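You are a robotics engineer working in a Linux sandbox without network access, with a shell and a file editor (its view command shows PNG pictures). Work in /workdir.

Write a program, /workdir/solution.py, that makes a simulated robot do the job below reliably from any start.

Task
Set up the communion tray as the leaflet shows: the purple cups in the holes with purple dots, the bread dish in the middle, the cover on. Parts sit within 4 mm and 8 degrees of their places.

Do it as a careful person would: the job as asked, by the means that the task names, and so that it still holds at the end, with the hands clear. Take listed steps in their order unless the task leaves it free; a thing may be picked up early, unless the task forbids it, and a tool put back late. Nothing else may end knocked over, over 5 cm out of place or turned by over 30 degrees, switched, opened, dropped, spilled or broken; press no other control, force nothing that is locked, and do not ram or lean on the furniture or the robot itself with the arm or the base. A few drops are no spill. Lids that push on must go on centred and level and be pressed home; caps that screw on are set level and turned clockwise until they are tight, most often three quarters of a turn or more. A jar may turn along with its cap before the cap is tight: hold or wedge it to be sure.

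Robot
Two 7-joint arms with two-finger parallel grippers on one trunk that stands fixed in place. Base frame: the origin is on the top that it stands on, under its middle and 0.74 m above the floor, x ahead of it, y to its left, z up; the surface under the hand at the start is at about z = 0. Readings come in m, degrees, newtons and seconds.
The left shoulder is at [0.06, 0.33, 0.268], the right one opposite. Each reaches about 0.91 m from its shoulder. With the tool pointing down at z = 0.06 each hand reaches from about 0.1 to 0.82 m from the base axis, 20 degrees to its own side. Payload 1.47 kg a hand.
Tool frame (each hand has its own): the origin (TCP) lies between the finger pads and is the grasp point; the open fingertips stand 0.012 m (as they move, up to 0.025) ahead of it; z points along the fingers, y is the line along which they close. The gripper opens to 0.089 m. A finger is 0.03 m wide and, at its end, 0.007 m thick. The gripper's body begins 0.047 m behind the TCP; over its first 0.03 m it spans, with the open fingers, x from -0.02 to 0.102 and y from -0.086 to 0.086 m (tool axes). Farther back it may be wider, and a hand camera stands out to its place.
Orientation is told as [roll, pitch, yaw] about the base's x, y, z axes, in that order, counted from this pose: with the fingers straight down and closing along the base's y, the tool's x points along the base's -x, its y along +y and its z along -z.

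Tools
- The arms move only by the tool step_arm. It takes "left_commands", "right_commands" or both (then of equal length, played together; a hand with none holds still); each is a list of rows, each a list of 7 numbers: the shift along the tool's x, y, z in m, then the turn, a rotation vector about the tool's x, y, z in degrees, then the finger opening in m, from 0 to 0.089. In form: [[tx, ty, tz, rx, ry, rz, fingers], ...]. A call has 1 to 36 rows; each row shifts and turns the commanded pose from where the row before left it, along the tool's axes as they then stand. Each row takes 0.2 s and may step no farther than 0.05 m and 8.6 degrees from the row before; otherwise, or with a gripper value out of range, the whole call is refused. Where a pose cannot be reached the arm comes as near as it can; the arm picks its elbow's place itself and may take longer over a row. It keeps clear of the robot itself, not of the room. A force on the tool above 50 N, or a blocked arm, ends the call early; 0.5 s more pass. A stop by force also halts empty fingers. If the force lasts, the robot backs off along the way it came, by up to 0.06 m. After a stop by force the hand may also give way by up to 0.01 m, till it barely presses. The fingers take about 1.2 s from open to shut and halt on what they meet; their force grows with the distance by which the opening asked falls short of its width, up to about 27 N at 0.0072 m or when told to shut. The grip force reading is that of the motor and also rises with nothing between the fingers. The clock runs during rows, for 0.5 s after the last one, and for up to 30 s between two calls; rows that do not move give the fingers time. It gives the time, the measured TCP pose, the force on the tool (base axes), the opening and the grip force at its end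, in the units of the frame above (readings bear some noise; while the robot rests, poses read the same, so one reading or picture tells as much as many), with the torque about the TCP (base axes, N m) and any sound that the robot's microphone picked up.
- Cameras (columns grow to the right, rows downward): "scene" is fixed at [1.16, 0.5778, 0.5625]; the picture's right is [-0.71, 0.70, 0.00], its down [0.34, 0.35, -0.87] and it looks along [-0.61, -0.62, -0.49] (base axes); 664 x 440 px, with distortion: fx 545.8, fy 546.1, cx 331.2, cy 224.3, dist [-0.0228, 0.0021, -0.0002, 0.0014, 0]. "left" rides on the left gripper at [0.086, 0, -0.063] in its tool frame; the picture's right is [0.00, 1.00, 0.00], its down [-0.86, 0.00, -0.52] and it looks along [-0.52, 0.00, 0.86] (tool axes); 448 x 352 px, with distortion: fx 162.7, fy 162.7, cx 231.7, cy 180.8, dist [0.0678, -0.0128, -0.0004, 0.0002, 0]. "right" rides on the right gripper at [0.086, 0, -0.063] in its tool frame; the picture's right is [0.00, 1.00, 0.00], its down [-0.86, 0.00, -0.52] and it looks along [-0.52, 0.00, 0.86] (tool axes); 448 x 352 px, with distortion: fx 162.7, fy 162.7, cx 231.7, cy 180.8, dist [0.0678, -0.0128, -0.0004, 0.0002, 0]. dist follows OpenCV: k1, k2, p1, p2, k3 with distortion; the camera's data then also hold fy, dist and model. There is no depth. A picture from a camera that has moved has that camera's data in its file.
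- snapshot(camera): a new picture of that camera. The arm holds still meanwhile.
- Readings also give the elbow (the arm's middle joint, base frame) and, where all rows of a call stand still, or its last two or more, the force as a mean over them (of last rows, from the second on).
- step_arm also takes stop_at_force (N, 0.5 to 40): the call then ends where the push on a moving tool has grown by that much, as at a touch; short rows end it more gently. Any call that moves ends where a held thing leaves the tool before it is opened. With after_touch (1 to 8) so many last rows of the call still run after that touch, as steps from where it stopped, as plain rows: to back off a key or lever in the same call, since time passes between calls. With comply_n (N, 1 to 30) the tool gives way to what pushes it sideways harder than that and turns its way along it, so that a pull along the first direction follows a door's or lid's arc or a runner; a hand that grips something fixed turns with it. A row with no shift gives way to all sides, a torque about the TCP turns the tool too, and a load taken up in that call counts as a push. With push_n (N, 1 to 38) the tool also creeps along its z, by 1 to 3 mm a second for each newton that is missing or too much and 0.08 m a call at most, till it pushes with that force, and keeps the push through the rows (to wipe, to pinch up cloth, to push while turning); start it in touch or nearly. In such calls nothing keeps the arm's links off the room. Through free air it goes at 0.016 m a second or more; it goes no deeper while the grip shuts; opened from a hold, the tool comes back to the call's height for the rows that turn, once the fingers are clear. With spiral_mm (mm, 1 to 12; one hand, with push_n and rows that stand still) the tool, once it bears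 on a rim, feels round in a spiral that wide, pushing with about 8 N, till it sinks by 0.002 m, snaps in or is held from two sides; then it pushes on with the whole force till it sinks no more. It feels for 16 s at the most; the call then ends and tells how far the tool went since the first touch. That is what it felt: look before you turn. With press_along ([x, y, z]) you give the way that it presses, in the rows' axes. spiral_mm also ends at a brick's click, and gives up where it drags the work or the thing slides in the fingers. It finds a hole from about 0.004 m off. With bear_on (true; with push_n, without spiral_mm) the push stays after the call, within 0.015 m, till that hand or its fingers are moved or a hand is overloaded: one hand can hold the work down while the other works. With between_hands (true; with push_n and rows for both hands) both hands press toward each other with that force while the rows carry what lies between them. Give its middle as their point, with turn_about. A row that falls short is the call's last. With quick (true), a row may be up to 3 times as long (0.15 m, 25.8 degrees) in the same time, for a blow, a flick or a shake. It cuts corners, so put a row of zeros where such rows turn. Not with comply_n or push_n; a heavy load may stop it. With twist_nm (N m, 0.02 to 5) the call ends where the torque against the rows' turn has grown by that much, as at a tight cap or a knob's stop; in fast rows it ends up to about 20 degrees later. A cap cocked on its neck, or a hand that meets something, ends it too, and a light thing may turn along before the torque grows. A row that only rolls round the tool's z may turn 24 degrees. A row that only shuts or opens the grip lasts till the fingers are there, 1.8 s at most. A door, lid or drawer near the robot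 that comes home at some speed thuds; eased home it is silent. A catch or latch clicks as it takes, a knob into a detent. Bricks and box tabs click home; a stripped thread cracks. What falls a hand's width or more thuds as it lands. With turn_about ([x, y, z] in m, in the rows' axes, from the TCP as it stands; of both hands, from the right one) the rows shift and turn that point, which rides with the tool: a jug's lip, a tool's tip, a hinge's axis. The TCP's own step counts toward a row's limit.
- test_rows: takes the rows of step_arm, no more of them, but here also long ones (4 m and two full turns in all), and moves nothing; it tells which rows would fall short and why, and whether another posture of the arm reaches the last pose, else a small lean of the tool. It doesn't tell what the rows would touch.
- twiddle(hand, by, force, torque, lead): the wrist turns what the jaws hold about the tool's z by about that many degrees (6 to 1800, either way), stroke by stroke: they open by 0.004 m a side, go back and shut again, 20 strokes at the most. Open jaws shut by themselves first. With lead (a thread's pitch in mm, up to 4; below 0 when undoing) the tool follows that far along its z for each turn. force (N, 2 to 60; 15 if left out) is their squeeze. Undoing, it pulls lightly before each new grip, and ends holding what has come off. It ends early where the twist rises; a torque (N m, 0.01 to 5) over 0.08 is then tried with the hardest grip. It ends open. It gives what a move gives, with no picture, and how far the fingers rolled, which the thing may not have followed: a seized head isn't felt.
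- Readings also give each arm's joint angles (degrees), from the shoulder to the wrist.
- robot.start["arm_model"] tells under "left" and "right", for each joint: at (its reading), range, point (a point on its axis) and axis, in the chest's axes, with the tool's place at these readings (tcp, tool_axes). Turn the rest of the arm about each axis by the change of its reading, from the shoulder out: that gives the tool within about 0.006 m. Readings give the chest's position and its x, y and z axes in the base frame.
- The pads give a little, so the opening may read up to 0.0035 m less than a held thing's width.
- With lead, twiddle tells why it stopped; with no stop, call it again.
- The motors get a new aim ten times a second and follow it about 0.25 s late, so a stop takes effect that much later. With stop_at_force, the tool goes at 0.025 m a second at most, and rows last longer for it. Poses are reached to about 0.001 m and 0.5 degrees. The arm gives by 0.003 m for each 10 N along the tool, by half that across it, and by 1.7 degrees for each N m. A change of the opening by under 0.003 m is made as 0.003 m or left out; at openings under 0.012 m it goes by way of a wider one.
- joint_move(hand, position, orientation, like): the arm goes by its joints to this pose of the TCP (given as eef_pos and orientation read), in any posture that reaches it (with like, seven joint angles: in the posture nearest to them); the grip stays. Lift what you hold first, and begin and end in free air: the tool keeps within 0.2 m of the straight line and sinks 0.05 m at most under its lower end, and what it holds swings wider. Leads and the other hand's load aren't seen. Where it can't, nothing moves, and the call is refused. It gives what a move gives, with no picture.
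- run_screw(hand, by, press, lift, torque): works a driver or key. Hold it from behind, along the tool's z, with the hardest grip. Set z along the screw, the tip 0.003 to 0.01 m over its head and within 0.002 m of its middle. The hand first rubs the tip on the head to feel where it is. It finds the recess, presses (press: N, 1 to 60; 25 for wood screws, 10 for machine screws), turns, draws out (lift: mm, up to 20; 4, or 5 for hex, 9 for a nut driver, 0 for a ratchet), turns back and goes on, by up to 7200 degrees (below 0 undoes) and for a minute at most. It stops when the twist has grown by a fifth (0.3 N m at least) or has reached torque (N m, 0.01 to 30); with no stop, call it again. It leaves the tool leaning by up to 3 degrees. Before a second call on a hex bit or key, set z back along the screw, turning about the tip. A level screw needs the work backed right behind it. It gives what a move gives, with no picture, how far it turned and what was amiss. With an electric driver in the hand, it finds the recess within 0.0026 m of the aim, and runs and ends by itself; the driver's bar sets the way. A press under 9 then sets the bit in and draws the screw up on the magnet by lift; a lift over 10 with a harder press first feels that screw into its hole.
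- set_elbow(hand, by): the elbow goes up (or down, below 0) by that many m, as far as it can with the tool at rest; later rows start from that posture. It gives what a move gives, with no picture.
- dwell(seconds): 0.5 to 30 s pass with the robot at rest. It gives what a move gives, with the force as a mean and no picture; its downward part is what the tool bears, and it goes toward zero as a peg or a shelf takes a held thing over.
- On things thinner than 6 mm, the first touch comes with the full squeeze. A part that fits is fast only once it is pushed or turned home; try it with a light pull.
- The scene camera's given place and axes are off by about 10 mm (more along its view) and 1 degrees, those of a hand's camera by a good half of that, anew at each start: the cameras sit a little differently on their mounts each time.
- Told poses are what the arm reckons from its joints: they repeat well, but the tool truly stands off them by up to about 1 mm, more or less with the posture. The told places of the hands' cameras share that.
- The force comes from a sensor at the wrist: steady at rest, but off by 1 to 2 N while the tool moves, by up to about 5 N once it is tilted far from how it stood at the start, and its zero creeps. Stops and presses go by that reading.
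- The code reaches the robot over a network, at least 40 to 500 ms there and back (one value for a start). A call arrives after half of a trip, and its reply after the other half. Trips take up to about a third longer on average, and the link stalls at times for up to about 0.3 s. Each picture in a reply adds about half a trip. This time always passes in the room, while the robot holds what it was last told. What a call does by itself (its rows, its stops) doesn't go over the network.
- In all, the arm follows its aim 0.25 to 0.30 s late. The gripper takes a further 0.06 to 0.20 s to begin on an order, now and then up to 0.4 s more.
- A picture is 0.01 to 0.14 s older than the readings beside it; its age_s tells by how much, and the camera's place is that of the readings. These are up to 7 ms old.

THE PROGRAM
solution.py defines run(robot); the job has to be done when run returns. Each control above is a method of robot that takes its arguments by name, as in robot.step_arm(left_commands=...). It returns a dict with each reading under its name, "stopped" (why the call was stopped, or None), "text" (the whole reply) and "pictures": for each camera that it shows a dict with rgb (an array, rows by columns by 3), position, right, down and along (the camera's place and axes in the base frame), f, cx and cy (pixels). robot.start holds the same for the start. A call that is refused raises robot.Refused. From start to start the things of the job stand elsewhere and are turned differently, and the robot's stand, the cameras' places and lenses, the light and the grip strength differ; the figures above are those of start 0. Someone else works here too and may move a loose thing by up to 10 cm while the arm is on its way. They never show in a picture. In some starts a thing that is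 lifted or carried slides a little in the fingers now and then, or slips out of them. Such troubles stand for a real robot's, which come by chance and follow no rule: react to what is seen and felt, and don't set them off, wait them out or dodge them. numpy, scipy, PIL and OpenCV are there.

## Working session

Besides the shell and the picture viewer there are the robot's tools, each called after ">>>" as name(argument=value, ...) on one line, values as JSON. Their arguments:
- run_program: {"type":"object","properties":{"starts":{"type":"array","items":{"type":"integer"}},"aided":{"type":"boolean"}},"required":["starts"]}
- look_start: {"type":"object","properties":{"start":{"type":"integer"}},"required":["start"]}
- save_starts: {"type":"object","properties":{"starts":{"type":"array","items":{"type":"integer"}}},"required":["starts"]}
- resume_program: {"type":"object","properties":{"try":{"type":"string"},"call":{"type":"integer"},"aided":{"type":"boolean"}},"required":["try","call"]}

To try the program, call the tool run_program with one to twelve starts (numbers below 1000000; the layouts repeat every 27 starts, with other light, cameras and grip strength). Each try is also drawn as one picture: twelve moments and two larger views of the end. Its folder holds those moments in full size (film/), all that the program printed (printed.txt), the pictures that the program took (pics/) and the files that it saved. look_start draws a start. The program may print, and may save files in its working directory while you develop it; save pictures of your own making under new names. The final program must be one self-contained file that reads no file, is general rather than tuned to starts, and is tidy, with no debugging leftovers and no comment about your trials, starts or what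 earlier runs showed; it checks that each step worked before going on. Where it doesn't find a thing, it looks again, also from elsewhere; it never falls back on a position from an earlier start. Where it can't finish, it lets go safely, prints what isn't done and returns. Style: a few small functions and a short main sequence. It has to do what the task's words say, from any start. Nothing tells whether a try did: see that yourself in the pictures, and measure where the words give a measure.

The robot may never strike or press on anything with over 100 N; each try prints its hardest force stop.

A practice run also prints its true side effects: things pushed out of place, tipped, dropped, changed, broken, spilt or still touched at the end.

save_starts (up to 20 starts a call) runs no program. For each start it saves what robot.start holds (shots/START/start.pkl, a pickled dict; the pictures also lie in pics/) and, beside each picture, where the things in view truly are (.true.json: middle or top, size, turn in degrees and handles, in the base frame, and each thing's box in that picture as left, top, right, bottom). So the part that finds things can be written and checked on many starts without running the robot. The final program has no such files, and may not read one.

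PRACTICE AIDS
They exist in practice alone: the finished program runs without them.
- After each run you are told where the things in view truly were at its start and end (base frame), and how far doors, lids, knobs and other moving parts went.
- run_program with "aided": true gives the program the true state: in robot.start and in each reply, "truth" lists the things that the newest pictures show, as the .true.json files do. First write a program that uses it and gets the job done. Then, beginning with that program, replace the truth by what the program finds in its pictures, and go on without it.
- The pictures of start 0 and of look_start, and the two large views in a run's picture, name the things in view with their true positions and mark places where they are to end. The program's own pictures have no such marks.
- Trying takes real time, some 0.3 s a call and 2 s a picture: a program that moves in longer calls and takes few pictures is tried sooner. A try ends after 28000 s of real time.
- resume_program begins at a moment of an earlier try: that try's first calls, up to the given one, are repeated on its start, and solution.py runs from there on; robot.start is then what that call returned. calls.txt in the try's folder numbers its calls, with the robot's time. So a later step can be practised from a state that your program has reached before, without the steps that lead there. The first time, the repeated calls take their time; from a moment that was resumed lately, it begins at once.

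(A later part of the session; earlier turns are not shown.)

```bash
cd /workdir; cat dev/s2_vis.py
```

```text
# ---------------------------------------------------------------- pictures

def told_axes(picture):
    return np.column_stack([picture["right"], picture["down"], picture["along"]])


def sample(image, uv):
    flat = np.clip(uv, -9, 9999).reshape(-1, 2).astype(np.float32)
    padded = np.zeros((len(flat) // 512 * 512 + 512, 2), np.float32)
    padded[:len(flat)] = flat
    out = cv2.remap(image, padded.reshape(-1, 512, 2), None, cv2.INTER_LINEAR, borderMode=cv2.BORDER_REPLICATE)
    return out.reshape(len(padded), -1)[:len(flat)].reshape(*uv.shape[:-1], *image.shape[2:])


def edge_directions(tone):
    """Per pixel the doubled angle of the gradient as a vector, of length near 1 on a clear edge."""
    gx, gy = (cv2.Sobel(tone, cv2.CV_32F, dx, 1 - dx, scale=0.125) for dx in (1, 0))
    xx, yy, xy = (np.einsum("...i,...i", a, b) for a, b in ((gx, gx), (gy, gy), (gx, gy)))
    return np.dstack([xx - yy, 2 * xy]) / (xx + yy + 0.035 ** 2)[..., None]


def doubled(normal):
    x, y = normal[..., 0], normal[..., 1]
    return np.stack([x * x - y * y, 2 * x * y], -1)


class View:
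    """One picture of a hand's camera. The mount is the camera's offset from the TCP and its twist."""

    def __init__(self, arm, picture):
        self.arm, self.picture = arm, picture
        self.tcp, self.tool, self.gap, self.told = arm.pos, arm.axes, arm.gap, told_axes(picture)
        rgb = picture["rgb"].astype(np.float32)
        self.tone = cv2.GaussianBlur(np.log(rgb + 30), (0, 0), 0.7)
        self.grain = edge_directions(self.tone)
        soft = np.log(cv2.GaussianBlur(rgb, (0, 0), 1.0) + 8)
        self.hue = np.dstack([soft[..., 0] - soft[..., 1], soft[..., 2] - soft[..., 1]])
        self.place(arm.mount)

    def place(self, mount):
        self.eye, self.axes = self.tcp + self.told @ mount[:3], self.told @ spin(mount[3:])

    def project(self, points):
        local = (points - self.eye) @ self.axes
        depth = np.maximum(local[..., 2], 1e-3)
        x, y = local[..., 0] / depth, local[..., 1] / depth
        p = self.picture
        k1, k2, p1, p2 = p["dist"][:4]
        r2 = np.minimum(x * x + y * y, 4)
        gain = 1 + k1 * r2 + k2 * r2 * r2
        return np.stack([p["f"] * (x * gain + 2 * p1 * x * y + p2 * (r2 + 2 * x * x)) + p["cx"],
                         p["fy"] * (y * gain + 2 * p2 * x * y + p1 * (r2 + 2 * y * y)) + p["cy"]], -1)

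    def shows(self, points, uv):
        """Which points lie in the picture and not behind the fingers."""
        rows, columns = self.tone.shape[:2]
        inside = (uv[..., 0] > 3) & (uv[..., 0] < columns - 4) & (uv[..., 1] > 3) & (uv[..., 1] < rows - 60)
        eye, ray = (self.eye - self.tcp) @ self.tool, (points - self.eye) @ self.tool
        share = np.minimum((eye[0] - 0.015) / np.maximum(-ray[..., 0], 1e-6), 1)
        crossing = eye + share[..., None] * ray
        beside = np.abs(crossing[..., 1]) > self.gap / 2 * np.where(ray[..., 2] < 0.11, 1, 0.6) - 0.001
        return inside & ~((share < 1) & (crossing[..., 2] < 0.028) & beside)

    def trace(self, part, lines):
        """Pixels, normals and weights of a part's outline; the weight is zero where it is out of sight."""
        points, tangents = part.point(lines[:, 0]), lines[:, 1] @ part.axes.T
        uv = self.project(points)
        along = unit(self.project(points + 1e-4 * tangents) - uv)
        foreshortening = length(np.cross(tangents, unit(points - self.eye)))
        return uv, along[:, ::-1] * [1, -1], foreshortening * self.shows(points, uv)

    def edges(self, part, reach):
        """Pairs the part's outline with the strongest edge within reach pixels across it."""
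        lines = part.lines(self.eye)
        uv, normal, weight = self.trace(part, lines)
        steps = np.arange(-reach - 0.5, reach + 0.6, 0.25)
        profile = sample(self.tone, uv[:, None] + steps[:, None] * normal[:, None])
        rise, steps = length(profile[:, 4:] - profile[:, :-4]), steps[2:-2]
        rise = ndimage.gaussian_filter1d(rise, 1.5, axis=1)
        peaks = rise * (rise == ndimage.maximum_filter1d(rise, 3, axis=1))
        peaks[:, [0, -1]] = 0
        best = (np.minimum(peaks, 0.25) * np.exp(-(steps / reach) ** 2)).argmax(1)
        weight = weight * np.clip(peaks[np.arange(len(uv)), best] / 0.05 - 0.4, 0, 1)
        return lines[:, 0], uv + steps[best, None] * normal, normal, weight


def support(views, part):
    """How well the pictures bear out the part's outline: near 0 for not at all, 1 at the best."""
    total, count = 0, 4
    for view in views:
        uv, normal, weight = view.trace(part, part.lines(view.eye))
        total += weight @ (sample(view.grain, uv) * doubled(normal)).sum(1)
        count += weight.sum()
    return total / count


def fit(views, part, slack, reaches=(4, 3, 2, 2, 1.5), frame=LEVEL, mount_slack=(0,) * 6):
    """Moves the part onto the edges in the pictures. The slack is the likely shift and turn in the frame's axes."""
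    scale = np.r_[slack, mount_slack]
    free, arm = np.diag(scale)[scale > 0], views[0].arm
    mount, state = arm.mount, np.zeros(len(free))

    def posed(state):
        change = state @ free
        if any(mount_slack):
            arm.mount = mount + change[7:]
            for view in views:
                view.place(arm.mount)
        return part.moved(frame @ change[:3], frame @ change[3:6])

    def misses(state):
        now = posed(state)
        return np.concatenate([((view.project(now.point(points)) - uv) * normal).sum(1) + (state @ free)[6]
                               for view, (points, uv, normal, _) in zip(views, pairs)])

    for reach in reaches:
        now = posed(state)
        pairs = [view.edges(now, reach) for view in views]
        miss, trust = misses(state), np.concatenate([pair[3] for pair in pairs])
        slopes = np.column_stack([misses(state + step) - miss for step in 0.01 * np.eye(len(free))]) / 0.01
        step = 0 * state
        for softness in (reach, reach / 2, reach / 3):
            weighted = slopes.T * trust / (1 + ((miss + slopes @ step) / softness) ** 2)
            step = -np.linalg.solve(weighted @ slopes + np.eye(len(free)), weighted @ miss + state)
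        state = state + step
    return posed(state)


def best_fit(views, starts, slack, reaches=(4, 3, 2, 2, 1.5), frame=LEVEL):
    return max((fit(views, start, slack, reaches, frame) for start in starts), key=lambda part: support(views, part))


def facing(views, part, count=4):
    """The views that show the part most nearly from above."""
    showing = [view for view in views if view.shows(part.middle, view.project(part.middle))]
    return sorted(showing, key=lambda view: apart(view.eye, part.middle))[:count] or views[:1]


def colour_at(views, points):
    """The colour that prevails at these points, or None where it is mixed or another."""
    red, blue = np.vstack([sample(view.hue, view.project(points)) - view.arm.grey for view in views]).T
    if np.mean((red > 0.06) & (blue > 0.2)) > 0.4:
        return "purple"
    if np.mean((red - blue > 0.5) & (red > 0)) > 0.4:
        return "gold"
    if np.mean((np.abs(red - blue + 0.05) < 0.17) & (np.abs(red + blue) < 0.18)) > 0.55:
        return "white"


def colour_of(views, part):
    """The colour of a lying part's wall, of the cover's cross, or of a standing part's inside."""
    if part.tilt > 45 or part.kind is COVER:
        rings = [circle(part.kind.width / 5, -depth, 8) for depth in (0.007, 0.018, 0.029)]
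    else:
        rings = [circle(share * part.kind.width, 0, 12) for share in (0.13, 0.26, 0.38)]
    return colour_at(views, part.point(np.vstack(rings)[:, 0]))


def credit(views, part):
    """The support, lessened for a cover without its cross and for a cup that lies on a white part of the table."""
    if part.kind is COVER:
        return (support(views, part) + support(views, part.drawn_as(cross_outline))) / 2
    around = part.point(-0.7 * part.kind.foot * UP) + circle(part.kind.radius + 0.012, 0, 24)[:, 0]
    lying = part.tilt > 45 and part.middle[2] < 0.026
    return support(views, part) - 0.2 * (lying and colour_at(views, around) == "white")


# ---------------------------------------------------------------- searching

CELL, LAYER, PAD = 0.0015, 0.004, 90
AROUND = np.vstack([0 * UP, heading(np.arange(0, 360, 60))])


class Map:
    """The pictures of one hand, laid over each other on level planes above the table."""

    def __init__(self, views, around=None):
        centres, reach = (np.array([view.eye for view in views]), 0.22) if around is None else (around[None], 0.13)
        low = np.maximum(centres.min(0) - reach, [0.28, -0.7, 0])
        high = np.minimum(centres.max(0) + reach, [0.84, 0.7, 1])
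        self.grid = np.dstack(np.mgrid[low[0]:high[0]:CELL, low[1]:high[1]:CELL, 0:1][..., 0])
        self.views, self.layers, self.ticks = views, {}, (self.grid[:, 0, 0], self.grid[0, :, 1])

    def blend(self, height, field_of):
        """The mean over the views of a field with two channels, on a level plane."""
        total, count = np.zeros((2, *self.grid.shape[:2], 2), np.float32)
        for view in self.views:
            near = np.ix_(*(np.abs(axis - eye) < 0.22 for axis, eye in zip(self.ticks, view.eye)))
            points = self.grid[near] + height * UP
            uv = view.project(points)
            weight = (view.shows(points, uv) * unit(view.eye - points)[..., 2] ** 4)[..., None]
            total[near] += weight * field_of(view, uv)
            count[near] += weight
        return total / (count + 0.1)

    def layer(self, index):
        """The directions of the edges on one level plane."""
        if index not in self.layers:
            field = self.blend(index * LAYER, lambda view, uv: edge_directions(sample(view.tone, uv)))
            self.layers[index] = [np.pad(plane, PAD) for plane in cv2.split(cv2.GaussianBlur(field, (0, 0), 0.8))]
        return self.layers[index]

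    def match(self, guess):
        """How well the guess's outline, seen from above, suits the edges at each place."""
        lines = guess.lines(10 * UP)
        points, tangents = guess.point(lines[:, 0]), lines[:, 1] @ guess.axes.T
        cells, directions = np.round(points / [CELL, CELL, LAYER]).astype(int), doubled(tangents[:, :2] * [1, -1])
        rows, columns = self.grid.shape[:2]
        total = np.zeros((rows, columns), np.float32)
        for (i, j, layer), direction in zip(cells + [PAD, PAD, 0], directions / length(directions).sum()):
            for plane, share in zip(self.layer(layer), direction):
                cv2.scaleAdd(plane[i:i + rows, j:j + columns], share, total, total)
        return total

    def spot(self, guesses, count):
        """The guesses, put at the places where they suit best."""
        scores = np.array([self.match(guess) for guess in guesses])
        best = scores.max(0)
        peaks = np.argwhere((best == ndimage.maximum_filter(best, 9)) & (best > 0.1))
        peaks = sorted(map(tuple, peaks), key=lambda peak: -best[peak])[:count]
        return [guesses[scores[:, i, j].argmax()].moved(self.grid[i, j]) for i, j in peaks]

    def ranked(self, parts):
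        """The parts fitted to the pictures, each with its support, the best first."""
        fitted = [fit(facing(self.views, part), part, part.slack) for part in parts]
        return sorted(((credit(facing(self.views, part), part), part) for part in fitted), key=lambda pair: -pair[0])

    def nearby(self, guesses, reach):
        """The guesses, which stand at one place, shifted to where they suit best within this reach."""
        place = guesses[0].pos
        spotted = self.spot([guess.moved(-place * FLAT) for guess in guesses], 60)
        return [part for part in spotted if apart(part.pos, place) < reach][:4]

    def variants(self, part):
        """Poses close to that of the part. The cover is also rocked and turned to bring its cross onto edges."""
        if part.kind is not COVER:
            return [part.rocked(0.004 * way) if part.kind is DISH else part.moved(0.003 * way) for way in AROUND]
        crosses = [part.drawn_as(cross_outline).moved(0, turn * part.axis) for turn in range(0, 180, 15)]
        return ([replace(part, axes=cross.axes).rocked(cross.pos - part.pos) for cross in self.nearby(crosses, 0.02)]
                + [part.moved(0, 5 * way) for way in AROUND] + [part.moved(up * part.axis) for up in (-0.007, 0.007)])

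    def polished(self, part, score=-1):
        """The best fit, with its support, that can be reached by small changes of the part's pose."""
        better = self.ranked(self.variants(part))[0]
        return self.polished(*better[::-1]) if score + 0.02 < better[0] < 0.7 else better

    def open_ground(self, tray):
        """Places on the bare table and on the mats, each with its distance from anything else."""
        hue = cv2.GaussianBlur(self.blend(MAT / 2, lambda view, uv: sample(view.hue, uv)), (0, 0), 2)
        seen = self.blend(MAT / 2, lambda view, uv: 1.0)[..., 0] > 0.7
        hue -= np.median(hue[seen & (np.abs(apart(self.grid, tray.pos) - 0.12) < 0.01)], 0)
        for height, ground in ((0, length(hue) < 0.1), (MAT, hue[..., 0] < -0.25)):
            margins = ndimage.distance_transform_edt(np.pad(ground & seen, 1))[1:-1:7, 1:-1:7] * CELL
            wide = margins > 0.025
            yield from zip(self.grid[::7, ::7][wide] + height * UP, margins[wide])
```

```bash
cd /workdir; cat dev/s3_arm.py
```

```text
# ---------------------------------------------------------------- arms

CLEAR = 0.15        # at this height of the TCP an empty hand passes over everything
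WRIST = 0.247       # how far the wrist lies behind the TCP
YAWS = np.arange(40, 286, 7.5)


class Mishap(Exception):
    """Something did not go as planned; the step is tried again after a new look."""


class Arm:
    def __init__(self, robot, readings, name):
        self.robot, self.readings, self.name = robot, readings, name
        self.side = 1 if name == "left" else -1
        self.shoulder = np.array([0.06, 0.33 * self.side, 0.268])
        self.opening, self.held, self.grey, self.calibrated = 0.089, None, np.zeros(2), False
        picture = readings["pictures"][name]
        self.mount = self.told_mount = np.r_[(picture["position"] - self.pos) @ told_axes(picture), 0, 0, 0]

    @property
    def pos(self):
        return np.array(self.readings[self.name + "_eef_pos"])

    @property
    def axes(self):
        angles = self.readings[self.name + "_orientation"]
        return Rotation.from_euler("xyz", angles, degrees=True).as_matrix() @ DOWN_TOOL

    @property
    def gap(self):
        return self.readings[self.name + "_finger_gap"]

    @property
    def joints(self):
        return self.readings[self.name + "_joint angles"]

    @property
    def azimuth(self):
        return -self.side * bearing(self.pos - self.shoulder)

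    def roll_for(self, yaw):
        """The angle of the last joint that gives the upright tool this yaw."""
        return self.azimuth + self.side * yaw - 180

    def reaches(self, tcp, axes):
        """Whether this pose is well within reach. The right upper arm must also stay above the leaflet."""
        way = (tcp - WRIST * axes[:, 2] - self.shoulder) @ axes
        wrist = axes @ (way - 0.076 * unit(way * FLAT))
        bend = np.degrees(np.arccos(np.clip((length(wrist) ** 2 - 0.041) / (0.595 * length(wrist)), -1, 1)))
        return length(wrist) < 0.63 and (self.side > 0 or length(swing(wrist)) - bend < 54)

    def wrapped(self, yaw):
        return self.side * ((self.side * yaw + 30) % 360 - 30)

    def yaw_and_lean(self, axes):
        lean = swing(-axes[:, 2])
        return self.wrapped(bearing(-spin(-lean) @ axes[:, 0])), lean

    def rows(self, pos, axes, stride):
        (yaw0, lean0), (yaw1, lean1) = self.yaw_and_lean(self.axes), self.yaw_and_lean(axes)
        yaw0 += 360 * self.side * round((self.joints[6] - self.roll_for(yaw0)) / 360)
        count = int(max(length(pos - self.pos) / stride, (abs(yaw1 - yaw0) + length(lean1 - lean0)) / 8)) + 1
        way = [tool_axes(yaw0 + share * (yaw1 - yaw0), lean0 + share * (lean1 - lean0))
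               for share in np.linspace(0, 1, count + 1)]
        return [[*((pos - self.pos) @ before / count).tolist(),
                 *Rotation.from_matrix(before.T @ after).as_rotvec(degrees=True).tolist(), self.opening]
                for before, after in zip(way, way[1:])]

    def step(self, rows, **options):
        """Plays the rows and returns why they were stopped, if they were."""
        for first in range(0, len(rows), 36):
            self.readings.update(self.robot.step_arm(**{self.name + "_commands": rows[first:first + 36]}, **options))
            if self.readings["stopped"]:
                break
        if self.held and self.gap < self.opening + 0.002:
            name, self.held = self.held.kind.name, None
            raise Mishap(f"the {name} is not between the fingers")
        return self.readings["stopped"]

    def move(self, pos, axes=None, exact=False):
        start, axes = (self.pos, self.axes), self.axes if axes is None else axes
        for _ in range(3):
            if self.step(self.rows(pos, axes, 0.04)):
                self.step(self.rows(*start, 0.02))
                raise Mishap(f"the {self.name} arm was stopped")
            if not exact or length(self.pos - pos) < 0.003:
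                return
        raise Mishap(f"the {self.name} arm does not get to its place")

    def feel(self, pos, force=3):
        """Moves slowly and tells whether the hand met something on the way."""
        return bool(self.step(self.rows(pos, self.axes, 0.004), stop_at_force=force))

    def grip(self, opening):
        self.opening = float(opening)
        self.step([[0, 0, 0, 0, 0, 0, self.opening]] * 2)

    def rise(self, height):
        if self.pos[2] < height - 0.01:
            self.move(at_height(self.pos, height))

    def travel(self, pos, axes):
        """Rises to the height of this place, or to a clear height, and goes across to it."""
        self.rise(min(pos[2], CLEAR + 0.05 * bool(self.held)))
        self.move(pos, axes)
        self.raise_elbow()

    def raise_elbow(self):
        """Brings an elbow that has drifted to one side back over the shoulder."""
        drifted = abs(self.joints[2]) > np.clip(55 - self.joints[1], 15, 50) or abs(self.joints[4]) > 70
        if drifted and not self.held and self.pos[2] > CLEAR - 0.01:
            try:
                self.readings.update(self.robot.joint_move(
                    hand=self.name, position=self.pos.tolist(), orientation=self.readings[self.name + "_orientation"],
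                    like=[self.azimuth, 10, 0, 115, 0, 60, self.roll_for(self.yaw_and_lean(self.axes)[0])]))
            except self.robot.Refused:
                pass

    def park(self):
        place = np.array([0.47, 0.46 * self.side, 0.26])
        if length(self.pos - place) > 0.02:
            self.travel(place, tool_axes(180))

    def snap(self):
        return View(self, self.robot.snapshot(camera=self.name)["pictures"][self.name])

    def look(self, point, height=CLEAR, yaw=180, tilt=0, offset=(0.06, 0)):
        """Takes a picture with the point at this offset from the fingers' line, without folding the arm tightly."""
        axes = tool_axes(self.side * yaw) @ spin([0, tilt, 0])
        aside = point - axes[:, :2] @ offset
        tcp = aside + axes[:, 2] * (height - aside[2]) / axes[2, 2]
        outward = (tcp - WRIST * axes[:, 2] - self.shoulder) * FLAT
        self.travel(tcp + unit(outward) * max(0.355 - length(outward), 0), axes)
        return self.snap()

    def lookouts(self, near):
        """Points to look at on this arm's half of the table, beginning near the given one."""
        grid = [np.array([x, y * self.side, 0]) for x in (0.45, 0.57, 0.68) for y in (-0.08, 0.08, 0.25, 0.45)]
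        return sorted((point for point in [near, *grid] if self.reaches(at_height(point, CLEAR), DOWN_TOOL)),
                      key=lambda point: apart(point, near))

    def note_grip(self, part):
        """Keeps the part's pose in the tool's frame."""
        self.held = replace(part, pos=(part.pos - self.pos) @ self.axes, axes=self.axes.T @ part.axes)

    def close_on(self, part):
        span = part.span(self.axes[:, 1])
        self.note_grip(part)
        self.held.pos[1] = round(self.held.axis[1]) * span / 2
        self.grip(max(span - 0.007, 0))
        if self.gap > span + 0.005:
            raise Mishap(f"the {part.kind.name} sits askew between the fingers")

    def check_grip(self, doubt):
        """Takes a picture and measures in it how the part has slid between the fingers; in doubt, more freely."""
        view, part, reaches = self.snap(), self.in_hand(), (5, 4, 3, 2, 2, 1.5)
        swell = part.kind.slack[6]
        slack = leeway(0, 0.003, 0, 0, swell) if part.kind in (CUP, DISH) else (0.002, 0.0005, 0.003, 0.5, 5, 1, swell)
        found = fit([view], part, slack, reaches, self.axes)
        if doubt or support([view], found) < 0.3:
            starts = [part.moved(slid * self.axes[:, 2], self.axes @ way * 6) for way in AROUND for slid in (0, 0.005)]
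            found = best_fit([view], starts, (0.001, 0.0003, 0.003, 3, 5, 1, swell), reaches, self.axes)
        self.note_grip(found)
        return view

    def in_hand(self):
        return replace(self.held, pos=self.pos + self.axes @ self.held.pos, axes=self.axes @ self.held.axes)

    def pose_for(self, goal, yaw):
        """The TCP and tool axes that have the held part upright with its origin at the goal."""
        axes = tool_axes(yaw, -swing(tool_axes(yaw) @ self.held.axis))
        return goal - axes @ self.held.pos, axes

    def let_go(self, margin=0.012):
        self.held = None
        self.grip(self.gap + margin)

    def withdraw(self):
        self.rise(max(CLEAR, self.pos[2] + 0.06))


def hand_points(opening):
    """Points on the surface of the fingers, the gripper and the wrist, in the tool's frame."""
    fingers = [(x, side * (opening / 2 + out), z) for x in (-0.015, 0, 0.015) for side in (1, -1)
               for out, z in ((0, 0.023), (0.007, 0.023), (0.013, 0), (0.028, -0.022), (0.042, -0.045))]
    body = itertools.product(np.linspace(-0.02, 0.102, 5), np.linspace(-0.086, 0.086, 7), [-0.047])
    wrist = itertools.product([-0.065], (-0.04, 0, 0.04), np.arange(-0.09, -0.3, -0.03))
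    return np.array([*fingers, *body, *wrist])


def grasps(arm, part, handy_yaw):
    """The tool's poses that can take the part, the handiest first. For a far part the hand leans outward."""
    leans = np.outer(range(0, 31, 3), np.cross(unit((part.pos - arm.shoulder) * FLAT), UP))
    stretch = next((lean for lean in leans if arm.reaches(part.pos + 0.01 * UP, tool_axes(0, lean))), leans[-1])
    if part.tilt > 35:
        over, lean = part.pos + (0.0125 + 0.0145 * min(part.axis[2], 0) ** 2) * UP, stretch
        along, across = part.axis * FLAT, np.cross(UP, part.axis)
        ways = [(over - back * along, turn) for turn in (180, 0) for back in (0.003, 0.014)]
        ways += [(over - part.kind.foot / 2 * along + aside * across, turn)
                 for aside in (0, 0.007, -0.007) for turn in (90, 270) if 70 < part.tilt < 110]
        ways = [(tcp, arm.wrapped(bearing(part.axis) + turn)) for tcp, turn in ways]
    else:
        yaws = [yaw for yaw in arm.side * YAWS if abs(heading(yaw) @ stretch) < 6.5]
        if part.kind in (INSERT, COVER):
            yaws = arm.wrapped(bearing(part.axes[:, 0]) + np.arange(0, 360, 90 if part.kind is INSERT else 180))
        lean = stretch + swing(part.axis) * (part.tilt > 7)
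        ways = [(part.point(part.kind.hold * UP), yaw) for yaw in sorted(yaws, key=lambda yaw: abs(yaw - handy_yaw))]
    return [(tcp, tool_axes(yaw, lean)) for tcp, yaw in ways if YAWS[0] <= arm.side * yaw <= YAWS[-1]]


def clearance(points, parts):
    """The least distance of the points from the parts, beside them or above them."""
    discs = np.array([disc for part in parts for disc in part.discs] + [[9, 9, 0, 0]])
    offsets = points[:, None] - discs[:, :3]
    return np.maximum(length(offsets[..., :2]) - discs[:, 3], offsets[..., 2]).min()
```

```bash
cd /workdir; cat -n dev/s4_job.py | sed -n 1,290p
```

```text
     1	
     2	
     3	# ---------------------------------------------------------------- finding things
     4	
     5	STOCK = {(CUP, "purple"): 4, (CUP, "white"): 8, (DISH, "gold"): 1, (COVER, "gold"): 1}
     6	GUESSES = {INSERT: [resting(INSERT, ground, yaw)
     7	                    for ground in np.arange(-0.012, 0.04, 0.01) for yaw in range(0, 90, 6)],
     8	           COVER: [guess for ground in (MAT, 0.021) for tilt in (0, 5, 10, 15)
     9	                   for guess in toppled(COVER, ground, tilt, "gold")],
    10	           TRAY: [resting(TRAY, 0)],
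    11	           EMPTY_TRAY: [resting(EMPTY_TRAY, 0)]}
    12	ON_TABLE = [(toppled(kind, MAT / 2, tilt), count) for kind, tilt, count in
    13	            ((CUP, 0, 16), (CUP, 84, 40), (CUP, 180, 6), (DISH, 0, 4), (DISH, 81, 4), (DISH, 180, 2), (COVER, 0, 3))]
    14	ON_TRAY = [(lodged(kind, height, tilts), count)
    15	           for kind, heights, count in ((CUP, (0.032, 0.04, 0.048, 0.057), 8), (DISH, (0.044, 0.052, 0.06), 1))
    16	           for height in heights for tilts in ((0, 20), (40, 55), (70, 85, 100, 115))]
    17	
    18	
    19	def find(arm, kind, near, plausible=lambda part: True):
    20	    """Looks around, from near a point outward, until a large part is seen. The cover's tilt takes two pictures."""
    21	    for point in arm.lookouts(near):
    22	        chart = Map([arm.look(point, 0.2, offset=(0.02, side)) for side in ((-0.05, 0.05) if kind is COVER else [0])])
    23	        fits = [chart.polished(guess) for _, guess in chart.ranked(chart.spot(GUESSES[kind], 3))]
    24	        for score, part in sorted(fits, key=lambda pair: -pair[0]):
    25	            if score > 0.5 and plausible(part) and part.colour in (None, colour_of(chart.views, part)):
    26	                return part
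    27	
    28	
    29	def needed(found, name):
    30	    if not found:
    31	        raise Mishap(f"the {name} is not to be seen")
    32	    return found
    33	
    34	
    35	def calibrate(arm, insert):
    36	    """Finds how the camera sits on the hand, and its colour cast, from all round the insert."""
    37	    views = []
    38	    for yaw, tilt, aside in ((180, 0, 0), (180, 0, 0.11), (200, 0, -0.07), (265, 18, 0), (220, 0, 0.06),
    39	                             (150, -15, 0), (100, 20, 0), (55, 0, 0), (120, 0, 0.06)):
    40	        views.append(arm.look(insert.pos, 0.145, yaw, tilt, (0.03, aside * arm.side)))
    41	        insert = fit(views, insert, leeway(0.02, 0.02, 2, 5), (9, 7, 5, 4, 3, 2, 2), mount_slack=[0.01] * 3 + [1] * 3)
    42	        if support(views[-1:], insert) < 0.5:
    43	            arm.mount = arm.told_mount
    44	            raise Mishap("the insert is not where it was")
    45	    steel = insert.point(0.7 * HOLES[WHITE_HOLES])
    46	    arm.grey = np.median(np.vstack([sample(view.hue, view.project(steel)) for view in views]), 0)
    47	    arm.calibrated = True
    48	    return insert
    49	
    50	
    51	def two_views(arm, part):
    52	    ahead = 0.06 if part.kind in (CUP, DISH) else 0.035
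    53	    height = max(CLEAR + 0.01, part.pos[2] + 0.06)
    54	    return [arm.look(part.middle, height, offset=(ahead, side)) for side in (-0.04, 0.04)]
    55	
    56	
    57	def inspect(views, part):
    58	    """Measures a part anew in pictures of the place where it should be."""
    59	    chart = Map(views)
    60	    score, found = chart.polished(chart.ranked([part] + chart.nearby([part], 0.025))[0][1])
    61	    if score < (0.35 if part.tilt > 20 else 0.42) or part.colour not in (None, colour_of(views, found)):
    62	        raise Mishap(f"the {part.kind.name} is not where it was")
    63	    return found
    64	
    65	
    66	def occupant(views, seat):
    67	    """What is seen in a part's seat, upright or jammed askew, with the support for its rim."""
    68	    rim = seat.drawn_as(lambda eye: [circle(0.495 * seat.kind.width, 0, 40)])
    69	    tipped = [rim.moved(0.006 * way, swing(0.006 * way + 0.02 * UP)) for way in AROUND[1:]]
    70	    part = fit(views, rim, leeway(0.0015, 0.001, 0), (2, 1.5))
    71	    askew = best_fit(views, tipped, leeway(0.0015, 0.001, 4), (3, 2, 1.5))
    72	    if support(views, askew) > max(support(views, part) + 0.2, 0.9 - support(views, part)):
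    73	        part = askew
    74	    return support(views, part), replace(part, kind=seat.kind, colour=colour_of(views, part) or seat.colour)
    75	
    76	
    77	def loose_parts(chart, searches):
    78	    """What may be a cup, the dish or the cover in the pictures, each with its support."""
    79	    for guesses, count in searches:
    80	        for score, part in chart.ranked(chart.spot(guesses, count)):
    81	            if part.kind in (DISH, COVER) and support(facing(chart.views, part), part) > 0.25:
    82	                score, part = chart.polished(part)
    83	            part.colour = colour_of(facing(chart.views, part), part)
    84	            if score > 0.36 and (part.kind, part.colour) in STOCK:
    85	                yield score, part
    86	
    87	
    88	def overlap(one, other):
    89	    large = max(one.kind, other.kind, key=lambda kind: kind.radius)
    90	    return apart(one.middle, other.middle) < large.radius + 0.008 * (large is not COVER)
    91	
    92	
    93	def likeliest(found, known):
    94	    """The best supported finds that don't overlap, as many of each sort as there are besides the known parts."""
    95	    chosen = []
    96	    for _, part in sorted(found, key=lambda pair: (pair[1].kind is CUP, -pair[0])):
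    97	        alike = sum((other.kind, other.colour) == (part.kind, part.colour) for other in known + chosen)
    98	        if alike < STOCK[part.kind, part.colour] and not any(overlap(part, other) for other in chosen):
    99	            chosen.append(part)
   100	    return chosen
   101	
   102	
   103	# ---------------------------------------------------------------- the job
   104	
   105	STEPS = {"the insert in the tray": [INSERT],
   106	         "the purple cups in their holes": PURPLE_HOLES,
   107	         "the white cups in their holes": WHITE_HOLES,
   108	         "the bread dish in the middle": [MIDDLE],
   109	         "the cover on": [COVER]}
   110	SWEEP = [(0.46, 0.1), (0.6, 0.08), (0.7, 0.13), (0.72, 0.3), (0.59, 0.27), (0.46, 0.3),
   111	         (0.46, 0.48), (0.59, 0.46), (0.71, 0.46)]
   112	AHEAD = np.array([0.5, 0, 0])
   113	OVER_RIM = 0.055    # at this height of the TCP the opening fingers pass over the tray's rim
   114	
   115	
   116	class Job:
   117	    def __init__(self, robot):
   118	        readings = dict(robot.start)
   119	        self.left, self.right = self.arms = [Arm(robot, readings, name) for name in ("left", "right")]
   120	        self.tray = self.insert = None
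   121	        self.loose = None       # the parts that are not yet in their places; None while they are not known
   122	        self.seated = {}        # the parts that were seen in their places
   123	        self.homes = {}         # for each kind the tool's pose at which such a part was last taken from the table
   124	        self.leads = {INSERT: (self.right, AHEAD - [0, 0.3, 0]), COVER: (self.left, AHEAD + [0, 0.3, 0])}
   125	        self.ground, self.surveys = {}, 0
   126	
   127	    def other(self, arm):
   128	        return self.left if arm is self.right else self.right
   129	
   130	    def use(self, arm):
   131	        self.other(arm).park()
   132	        return arm
   133	
   134	    def nearer(self, point):
   135	        return self.left if point[1] > 0 else self.right
   136	
   137	    def on_tray(self, part):
   138	        return self.tray is not None and apart(part.middle, self.tray.pos) < 0.085 + part.kind.radius
   139	
   140	    def seat(self, hole):
   141	        """The part that belongs into this hole, as it sits there."""
   142	        kind = DISH if hole == MIDDLE else CUP
   143	        colour = "gold" if hole == MIDDLE else "purple" if hole in PURPLE_HOLES else "white"
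   144	        return Part(kind, at_height(self.insert.point(HOLES[hole]), kind.seat), LEVEL, colour)
   145	
   146	    # ------------------------------------------------------------ looking
   147	
   148	    def check_holes(self, views, holes):
   149	        """Sees which of these holes hold their parts. Returns what is askew or in a wrong hole, with its support."""
   150	        misfits = []
   151	        for hole in holes:
   152	            seat = self.seat(hole)
   153	            score, part = occupant([view for view in views if apart(view.eye, seat.pos) > 0.04], seat)
   154	            self.seated.pop(hole, None)
   155	            if score > 0.38 and part.tilt < 8 and part.colour == seat.colour:
   156	                self.seated[hole] = seat
   157	            elif score > 0.45 and (part.kind, part.colour) in STOCK:
   158	                misfits.append((score, part))
   159	        return misfits
   160	
   161	    def laden_insert(self):
   162	        return self.insert.drawn_as(lambda eye: insert_outline(eye, self.seated))
   163	
   164	    def check_tray(self, arm):
   165	        """Measures the tray and the insert in it and sees which holes hold their parts."""
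   166	        tray = needed(find(arm, TRAY, self.tray.pos, lambda part: apart(part.pos, self.tray.pos) < 0.13), "tray")
   167	        views = [arm.look(tray.pos, CLEAR + 0.01, yaw, offset=(0.02, 0)) for yaw in (180, 250, 110)]
   168	        insert = self.laden_insert().moved((tray.pos - self.insert.pos) * FLAT)
   169	        starts = [insert.moved(0, turn * UP) for turn in range(-45, 45, 5)]
   170	        self.insert = best_fit(views, starts, leeway(0.002, 0, 0, 3))
   171	        self.tray = fit(views, tray.moved((self.insert.pos - tray.pos) * FLAT), leeway(0.002, 0, 0), (2, 1.5))
   172	        return self.check_holes(views, range(len(HOLES)))
   173	
   174	    def plainly_seen(self, views, hole):
   175	        """Whether nothing lies over this hole, or over the cup in it."""
   176	        views = facing(views, self.seat(hole))
   177	        ring = self.insert.drawn_as(lambda eye: [insert_outline(eye, self.seated)[1 + hole]])
   178	        return support(views, fit(views, ring, leeway(0.001, 0, 0), (2, 1.5))) > 0.68
   179	
   180	    def strays(self, arm):
   181	        """What may be a part that has fallen onto the tray, each with its support."""
   182	        views = [arm.look(self.tray.pos, CLEAR + 0.01, yaw, offset=(0.045, side))
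   183	                 for yaw in (100, 180, 260) for side in (-0.06, 0.06)]
   184	        uncovered = [self.seat(hole).pos for hole in range(12) if self.plainly_seen(views, hole)]
   185	        return [(score, part) for score, part in loose_parts(Map(views, self.tray.pos), ON_TRAY)
   186	                if score > 0.45 and self.on_tray(part) and part.middle[2] > 0.027
   187	                and all(apart(part.middle, place) > 0.018 for place in uncovered)
   188	                and all(length(part.middle - other.middle) > 0.018 for other in self.filled())]
   189	
   190	    def survey(self):
   191	        """Searches the table for the loose parts, each time from somewhat different places."""
   192	        shift, charts, found = 0.03 * heading(137.0 * self.surveys) * (self.surveys > 0), {}, []
   193	        self.surveys += 1
   194	        for arm in (self.right, self.left):
   195	            self.use(arm)
   196	            if not arm.calibrated:
   197	                calibrate(arm, needed(find(arm, INSERT, self.insert.pos), "insert"))
   198	            charts[arm] = Map([arm.look(np.array([x, y * arm.side, 0]) + shift, 0.18) for x, y in SWEEP])
   199	            found += loose_parts(charts[arm], ON_TABLE)
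   200	        misfits = self.check_tray(self.left)
   201	        self.ground = {arm: list(chart.open_ground(self.tray)) for arm, chart in charts.items()}
   202	        found = [(score, part) for score, part in found if apart(part.middle, self.tray.pos) > 0.1] + misfits
   203	        sure = likeliest([(score, part) for score, part in found if score > 0.55], self.filled())
   204	        if len(sure + self.filled()) < sum(STOCK.values()):
   205	            found += self.strays(self.left)
   206	        self.loose = likeliest(found, self.filled())
   207	        self.leads.update({COVER: (self.nearer(part.pos), part.pos) for part in self.loose if part.kind is COVER})
   208	
   209	    def filled(self):
   210	        return [part for part in self.seated.values() if part.kind in (CUP, DISH)]
   211	
   212	    def sight(self, kind):
   213	        """Finds the insert or the cover, and the hand for it. The search begins where it was last."""
   214	        def beside_or_above_tray(part):
   215	            return self.tray is None or apart(part.pos, self.tray.pos) > 0.05 or part.pos[2] > kind.seat - 0.008
   216	
   217	        first, near = self.leads[kind]
   218	        for arm in (first, self.other(first)):
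   219	            part = find(self.use(arm), kind, near, beside_or_above_tray)
   220	            if part:
   221	                self.leads[kind] = arm, part.pos
   222	                return arm, inspect(two_views(arm, part), part) if arm.calibrated else calibrate(arm, part)
   223	        raise Mishap(f"the {kind.name} is not to be seen")
   224	
   225	    # ------------------------------------------------------------ handling
   226	
   227	    def others(self, part):
   228	        """What stands in the way of a hand that goes for this part."""
   229	        known = (self.loose or []) + self.filled() + [self.on_tray(part) and self.insert or self.tray]
   230	        return [other for other in known if other.kind is not part.kind or apart(other.middle, part.middle) > 0.015]
   231	
   232	    def best_grasp(self, arm, part, yaw=180, ignored=()):
   233	        """The clearance, TCP and axes of the handiest grasp that has room, or else of the roomiest."""
   234	        others, rated = [other for other in self.others(part) if other not in ignored], []
   235	        for tcp, axes in grasps(arm, part, arm.wrapped(yaw)):
   236	            if part.kind is CUP and self.on_tray(part):
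   237	                tcp = at_height(tcp, max(tcp[2], OVER_RIM))
   238	            rated.append((clearance(tcp + hand_points(part.span(axes[:, 1]) + 0.016) @ axes.T, others), tcp, axes))
   239	        return max(rated, key=lambda grasp: min(grasp[0], 0.012 if part.tilt < 35 else 0.003))
   240	
   241	    def pick(self, arm, part, yaw=180):
   242	        self.loose = self.loose and [other for other in self.loose if other is not part]
   243	        views = two_views(arm, part)
   244	        part = inspect(views, part)
   245	        _, tcp, axes = self.best_grasp(arm, part, yaw)
   246	        hover = axes[:, 2] * (0.04 if part.kind is COVER else 0.029)
   247	        arm.opening = part.span(axes[:, 1]) + 0.016
   248	        arm.travel(at_height(tcp, max(CLEAR, tcp[2] + 0.05)), axes)
   249	        arm.move(tcp - hover, axes)
   250	        view = arm.snap()
   251	        seen = fit([*views, view], part, part.slack, (5, 4, 3, 2, 1.5))
   252	        if support([view], seen) < 0.3 or support(views, seen) < 0.3:
   253	            raise Mishap(f"the {part.kind.name} is not where it was")
   254	        tcp = tcp + seen.pos - part.pos
   255	        arm.move(tcp - hover, axes)
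   256	        if arm.feel(tcp):
   257	            if length(arm.pos - tcp) > (0.008 if part.tilt > 35 else 0.004 * self.on_tray(part)):
   258	                raise Mishap(f"the fingers met something on the way to the {part.kind.name}")
   259	            arm.move(arm.pos - 0.003 * axes[:, 2])
   260	        if part.kind in (CUP, DISH) or part.kind not in self.homes or not self.on_tray(part):
   261	            self.homes[part.kind] = arm.pos, arm.axes
   262	        arm.close_on(replace(seen, axes=LEVEL) if seen.kind is CUP and seen.tilt < 5 else seen)
   263	
   264	    def carry(self, arm, tcp, axes):
   265	        """Takes the held part over a place, with its foot clear of what lies on the way."""
   266	        hang = arm.pos[2] - arm.in_hand().pos[2] + arm.held.kind.foot
   267	        way = np.linspace(arm.pos, tcp, 30)
   268	        tops = [top for other in (self.loose or []) + self.filled() for x, y, top, radius in other.discs
   269	                if apart(way, np.array([x, y, 0])).min() < radius + max(0.06, arm.held.kind.radius)]
   270	        arm.travel(at_height(tcp, max([0.05, *tops]) + 0.012 + hang), axes)
   271	
   272	    def place(self, arm, goal, yaw):
   273	        """Lowers the held part into its place; goal(view) gives that place as a picture shows it."""
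   274	        kind = arm.held.kind
   275	        self.carry(arm, *arm.pose_for(goal(None), yaw))
   276	        for count, nudge in enumerate(((0, 0), (0, 0), (0.002, 0), (-0.002, 0), (0, 0.002), (0, -0.002))):
   277	            tcp, axes = arm.pose_for(goal(None), yaw)
   278	            arm.move(tcp + UP * (0.048 if kind is CUP else kind.entry + 0.018), axes)
   279	            view = arm.check_grip(doubt=count > 0)
   280	            tcp, axes = arm.pose_for(goal(view), yaw)
   281	            tcp += axes[:, :2] @ nudge
   282	            arm.move(tcp + UP * (kind.entry + 0.012), axes, exact=True)
   283	            arm.move(tcp + UP * (kind.entry + 0.005), axes)
   284	            if arm.feel(tcp - 0.008 * UP) and arm.pos[2] - tcp[2] < 0.55 * kind.entry:
   285	                if kind is CUP:
   286	                    arm.move(at_height(arm.pos, max(arm.pos[2], OVER_RIM)))
   287	                arm.let_go()
   288	                return arm.withdraw()
   289	        raise Mishap(f"the {kind.name} does not go into its place")
   290	
```

```bash
cd /workdir; cat -n dev/s4_job.py | sed -n 290,620p
```

```text
   290	
   291	    def put_back(self, arm):
   292	        tcp, axes = self.homes[arm.held.kind]
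   293	        self.carry(arm, tcp, axes)
   294	        arm.move(tcp + 0.015 * UP, axes)
   295	        arm.feel(tcp - 0.008 * UP)
   296	        arm.let_go()
   297	        arm.withdraw()
   298	
   299	    def free_spot(self, arm, part, lean):
   300	        """A bare place for the part, and a yaw at which the hand has room to lean outward there."""
   301	        others, ring, rated = self.others(part) + [self.tray], circle(0.04, 0.01, 12)[:, 0], []
   302	        centre = AHEAD + [0, 0.33 * arm.side, 0]
   303	        ground = [(spot, margin) for spot, margin in self.ground[arm] if spot[0] > 0.42 and arm.side * spot[1] > 0.15]
   304	        for yaw in arm.side * np.array([55, 70, 85, 100]):
   305	            axes = tool_axes(yaw) @ spin([0, lean, 0])
   306	            hand = np.vstack([hand_points(0.06) @ axes.T + 0.043 * UP, ring])
   307	            rated += [(min(margin, 0.045) + 2 * min(clearance(spot + hand, others), 0.02) - 0.04 * apart(spot, centre),
   308	                       spot, yaw) for spot, margin in ground if arm.reaches(spot + [0.03, 0, 0], axes)]
   309	        return max(needed(rated, "free place"), key=lambda entry: entry[0])[1:]
   310	
   311	    def shift(self, arm, part):
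   312	        """Moves a part to a free place. A lying one is tipped up so far that it rocks onto its foot."""
   313	        spot, yaw = self.free_spot(arm, part, 66 * (part.tilt > 35))
   314	        self.pick(arm, part)
   315	        slope = np.degrees(np.arctan2(arm.held.axis[0], -arm.held.axis[2])) % 360
   316	        lean = np.clip(slope - (18 if slope < 93 else 84), 0, 66) if slope < 200 else 0
   317	        axes = tool_axes(yaw) @ spin([0, lean, 0]) if part.tilt > 35 else arm.pose_for(spot, yaw)[1]
   318	        down = replace(part, pos=axes @ arm.held.pos, axes=axes @ arm.held.axes)
   319	        tcp = spot - down.middle * FLAT - down.lowest * UP
   320	        self.carry(arm, tcp, tool_axes(yaw))
   321	        arm.move(arm.pos, axes)
   322	        arm.move(tcp + 0.012 * UP, axes, exact=True)
   323	        arm.feel(tcp - 0.012 * UP)
   324	        down = arm.in_hand()
   325	        arm.let_go(0.024)
   326	        arm.move(arm.pos - 0.04 * axes[:, 2] + 0.025 * UP)
   327	        arm.travel(at_height(arm.pos, CLEAR), tool_axes(yaw))
   328	        if down.tilt < 35:
   329	            down = replace(part, pos=at_height(down.point(-part.kind.foot * UP), spot[2] + part.kind.foot), axes=LEVEL)
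   330	        self.loose = None if self.on_tray(part) else self.loose + [down]
   331	
   332	    def ready(self, parts):
   333	        """The part that is easiest to take. If it lies, is hemmed in or has strayed, that is mended instead."""
   334	        rooms = {part: self.best_grasp(self.nearer(part.pos), part)[0] for part in parts}
   335	        part = max(parts, key=lambda part: (rooms[part] > 0.001, part.tilt < 35, round(min(rooms[part], 0.01), 3),
   336	                                            self.nearer(part.pos).pos[2] < 0.25, -apart(part.pos, self.tray.pos)))
   337	        arm = self.use(self.nearer(part.pos))
   338	        near = [other for other in self.others(part)
   339	                if other.kind in (CUP, DISH) and apart(other.middle, part.middle) < 0.07]
   340	        if rooms[part] < 0.001 and self.best_grasp(arm, part, ignored=near)[0] > rooms[part] + 0.001:
   341	            self.shift(arm, min(near, key=lambda other: apart(other.middle, part.middle)))
   342	        elif part.tilt > 35 or self.on_tray(part):
   343	            self.shift(arm, part)
   344	        else:
   345	            return part
   346	
   347	    # ------------------------------------------------------------ the steps
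   348	
   349	    def follow(self, hole, view):
   350	        """The place of the part in this hole, corrected by a picture if there is one."""
   351	        if view:
   352	            starts = [self.laden_insert().moved(0.003 * way) for way in AROUND]
   353	            insert = best_fit([view], starts, leeway(0.002, 0, 0, 1), (3, 2, 1.5))
   354	            if support([view], insert) < 0.3:
   355	                raise Mishap("the tray is not where it was")
   356	            self.insert = insert
   357	        return self.seat(hole).pos
   358	
   359	    def fill(self, holes):
   360	        """Takes one step toward filling these holes, which are for parts of one sort."""
   361	        sort = self.seat(holes[0])
   362	        parts = [part for part in self.loose if part.kind is sort.kind and part.colour == sort.colour]
   363	        part = self.ready(needed(parts, f"next {sort.colour} {sort.kind.name}"))
   364	        if part:
   365	            arm = self.nearer(part.pos)
   366	            hole = max(holes, key=lambda hole: arm.side * self.seat(hole).pos[1])
   367	            across = bearing(self.insert.axes @ HOLES[hole]) + 90
   368	            yaw = arm.side * (85 + (arm.side * across - 85) % 180)
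   369	            self.pick(arm, part, yaw)
   370	            self.place(arm, lambda view: self.follow(hole, view), yaw)
   371	            self.check_holes([arm.snap()], [hole])
   372	            if hole not in self.seated:
   373	                raise Mishap(f"the {part.kind.name} does not sit in its place")
   374	
   375	    def sits(self, part):
   376	        """Whether the insert or the cover sits centred, level and square on the tray."""
   377	        period, yaw = (90, 0) if part.kind is INSERT else (180, 90)
   378	        askew = (bearing(part.axes[:, 0]) - yaw + period / 2) % period - period / 2
   379	        return (apart(part.point(-part.kind.foot * UP), self.tray.pos) < 0.004 and part.tilt < 2.5
   380	                and abs(part.pos[2] - part.kind.seat) < 0.004 and abs(askew) < 6)
   381	
   382	    def set_on_tray(self, kind):
   383	        """Takes one step toward having the insert or the cover in its place."""
   384	        arm, part = self.sight(kind)
   385	        if not self.on_tray(part):
   386	            if kind is INSERT:
   387	                tray = needed(find(arm, EMPTY_TRAY, AHEAD), "tray")
   388	                self.tray = inspect(two_views(arm, tray), tray)
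   389	            else:
   390	                self.check_tray(arm)
   391	                if len(self.filled()) < len(HOLES):
   392	                    raise Mishap("a part has left its place")
   393	            self.pick(arm, part)
   394	            self.place(arm, lambda view: at_height(self.tray.pos, kind.seat), 180 if kind is INSERT else 90 * arm.side)
   395	            self.leads[kind] = arm, self.tray.pos
   396	        elif self.sits(part):
   397	            self.seated[kind] = part
   398	            if kind is INSERT:
   399	                self.insert = resting(INSERT, kind.seat - kind.foot, bearing(part.axes[:, 0])).moved(part.pos * FLAT)
   400	        else:
   401	            print(f"The {kind.name} does not sit right and is taken off again.")
   402	            self.pick(arm, part)
   403	            self.put_back(arm)
   404	
   405	    def open_steps(self):
   406	        """The steps that are not done, each with its empty places."""
   407	        steps = {name: [place for place in places if place not in self.seated] for name, places in STEPS.items()}
   408	        return {name: places for name, places in steps.items() if places}
   409	
   410	    def advance(self):
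   411	        places = next(iter(self.open_steps().values()))
   412	        if places[0] in (INSERT, COVER):
   413	            self.set_on_tray(places[0])
   414	        elif self.loose is None:
   415	            self.survey()
   416	        elif strays := [part for part in self.loose if self.on_tray(part)]:
   417	            self.ready(strays)
   418	        else:
   419	            self.fill(places)
   420	
   421	    def recover(self):
   422	        """Puts back what a hand still holds, lifts the hands and forgets where the loose parts are."""
   423	        for arm in self.arms:
   424	            if arm.held:
   425	                self.put_back(arm)
   426	            arm.rise(0.2)
   427	        self.loose = None
   428	
   429	    def finish(self):
   430	        for arm in self.arms:
   431	            arm.park()
   432	
   433	
   434	def attempt(action):
   435	    """Does the action and tells whether it went as planned."""
   436	    try:
   437	        action()
   438	        return True
   439	    except Mishap as mishap:
   440	        print(f"Not as planned: {mishap}.")
   441	        return False
   442	
   443	
   444	def run(robot):
   445	    job = Job(robot)
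   446	    attempt(job.right.park)
   447	    progress = patience = 0
   448	    while job.open_steps() and patience < 20:
   449	        if not attempt(job.advance) and not any(attempt(job.recover) for _ in range(3)):
   450	            break
   451	        patience = 0 if len(job.seated) > progress else patience + 1
   452	        progress = max(progress, len(job.seated))
   453	    attempt(job.finish)
   454	    print("Not done: " + "; ".join(job.open_steps()) if job.open_steps() else "The tray is set up.")
```

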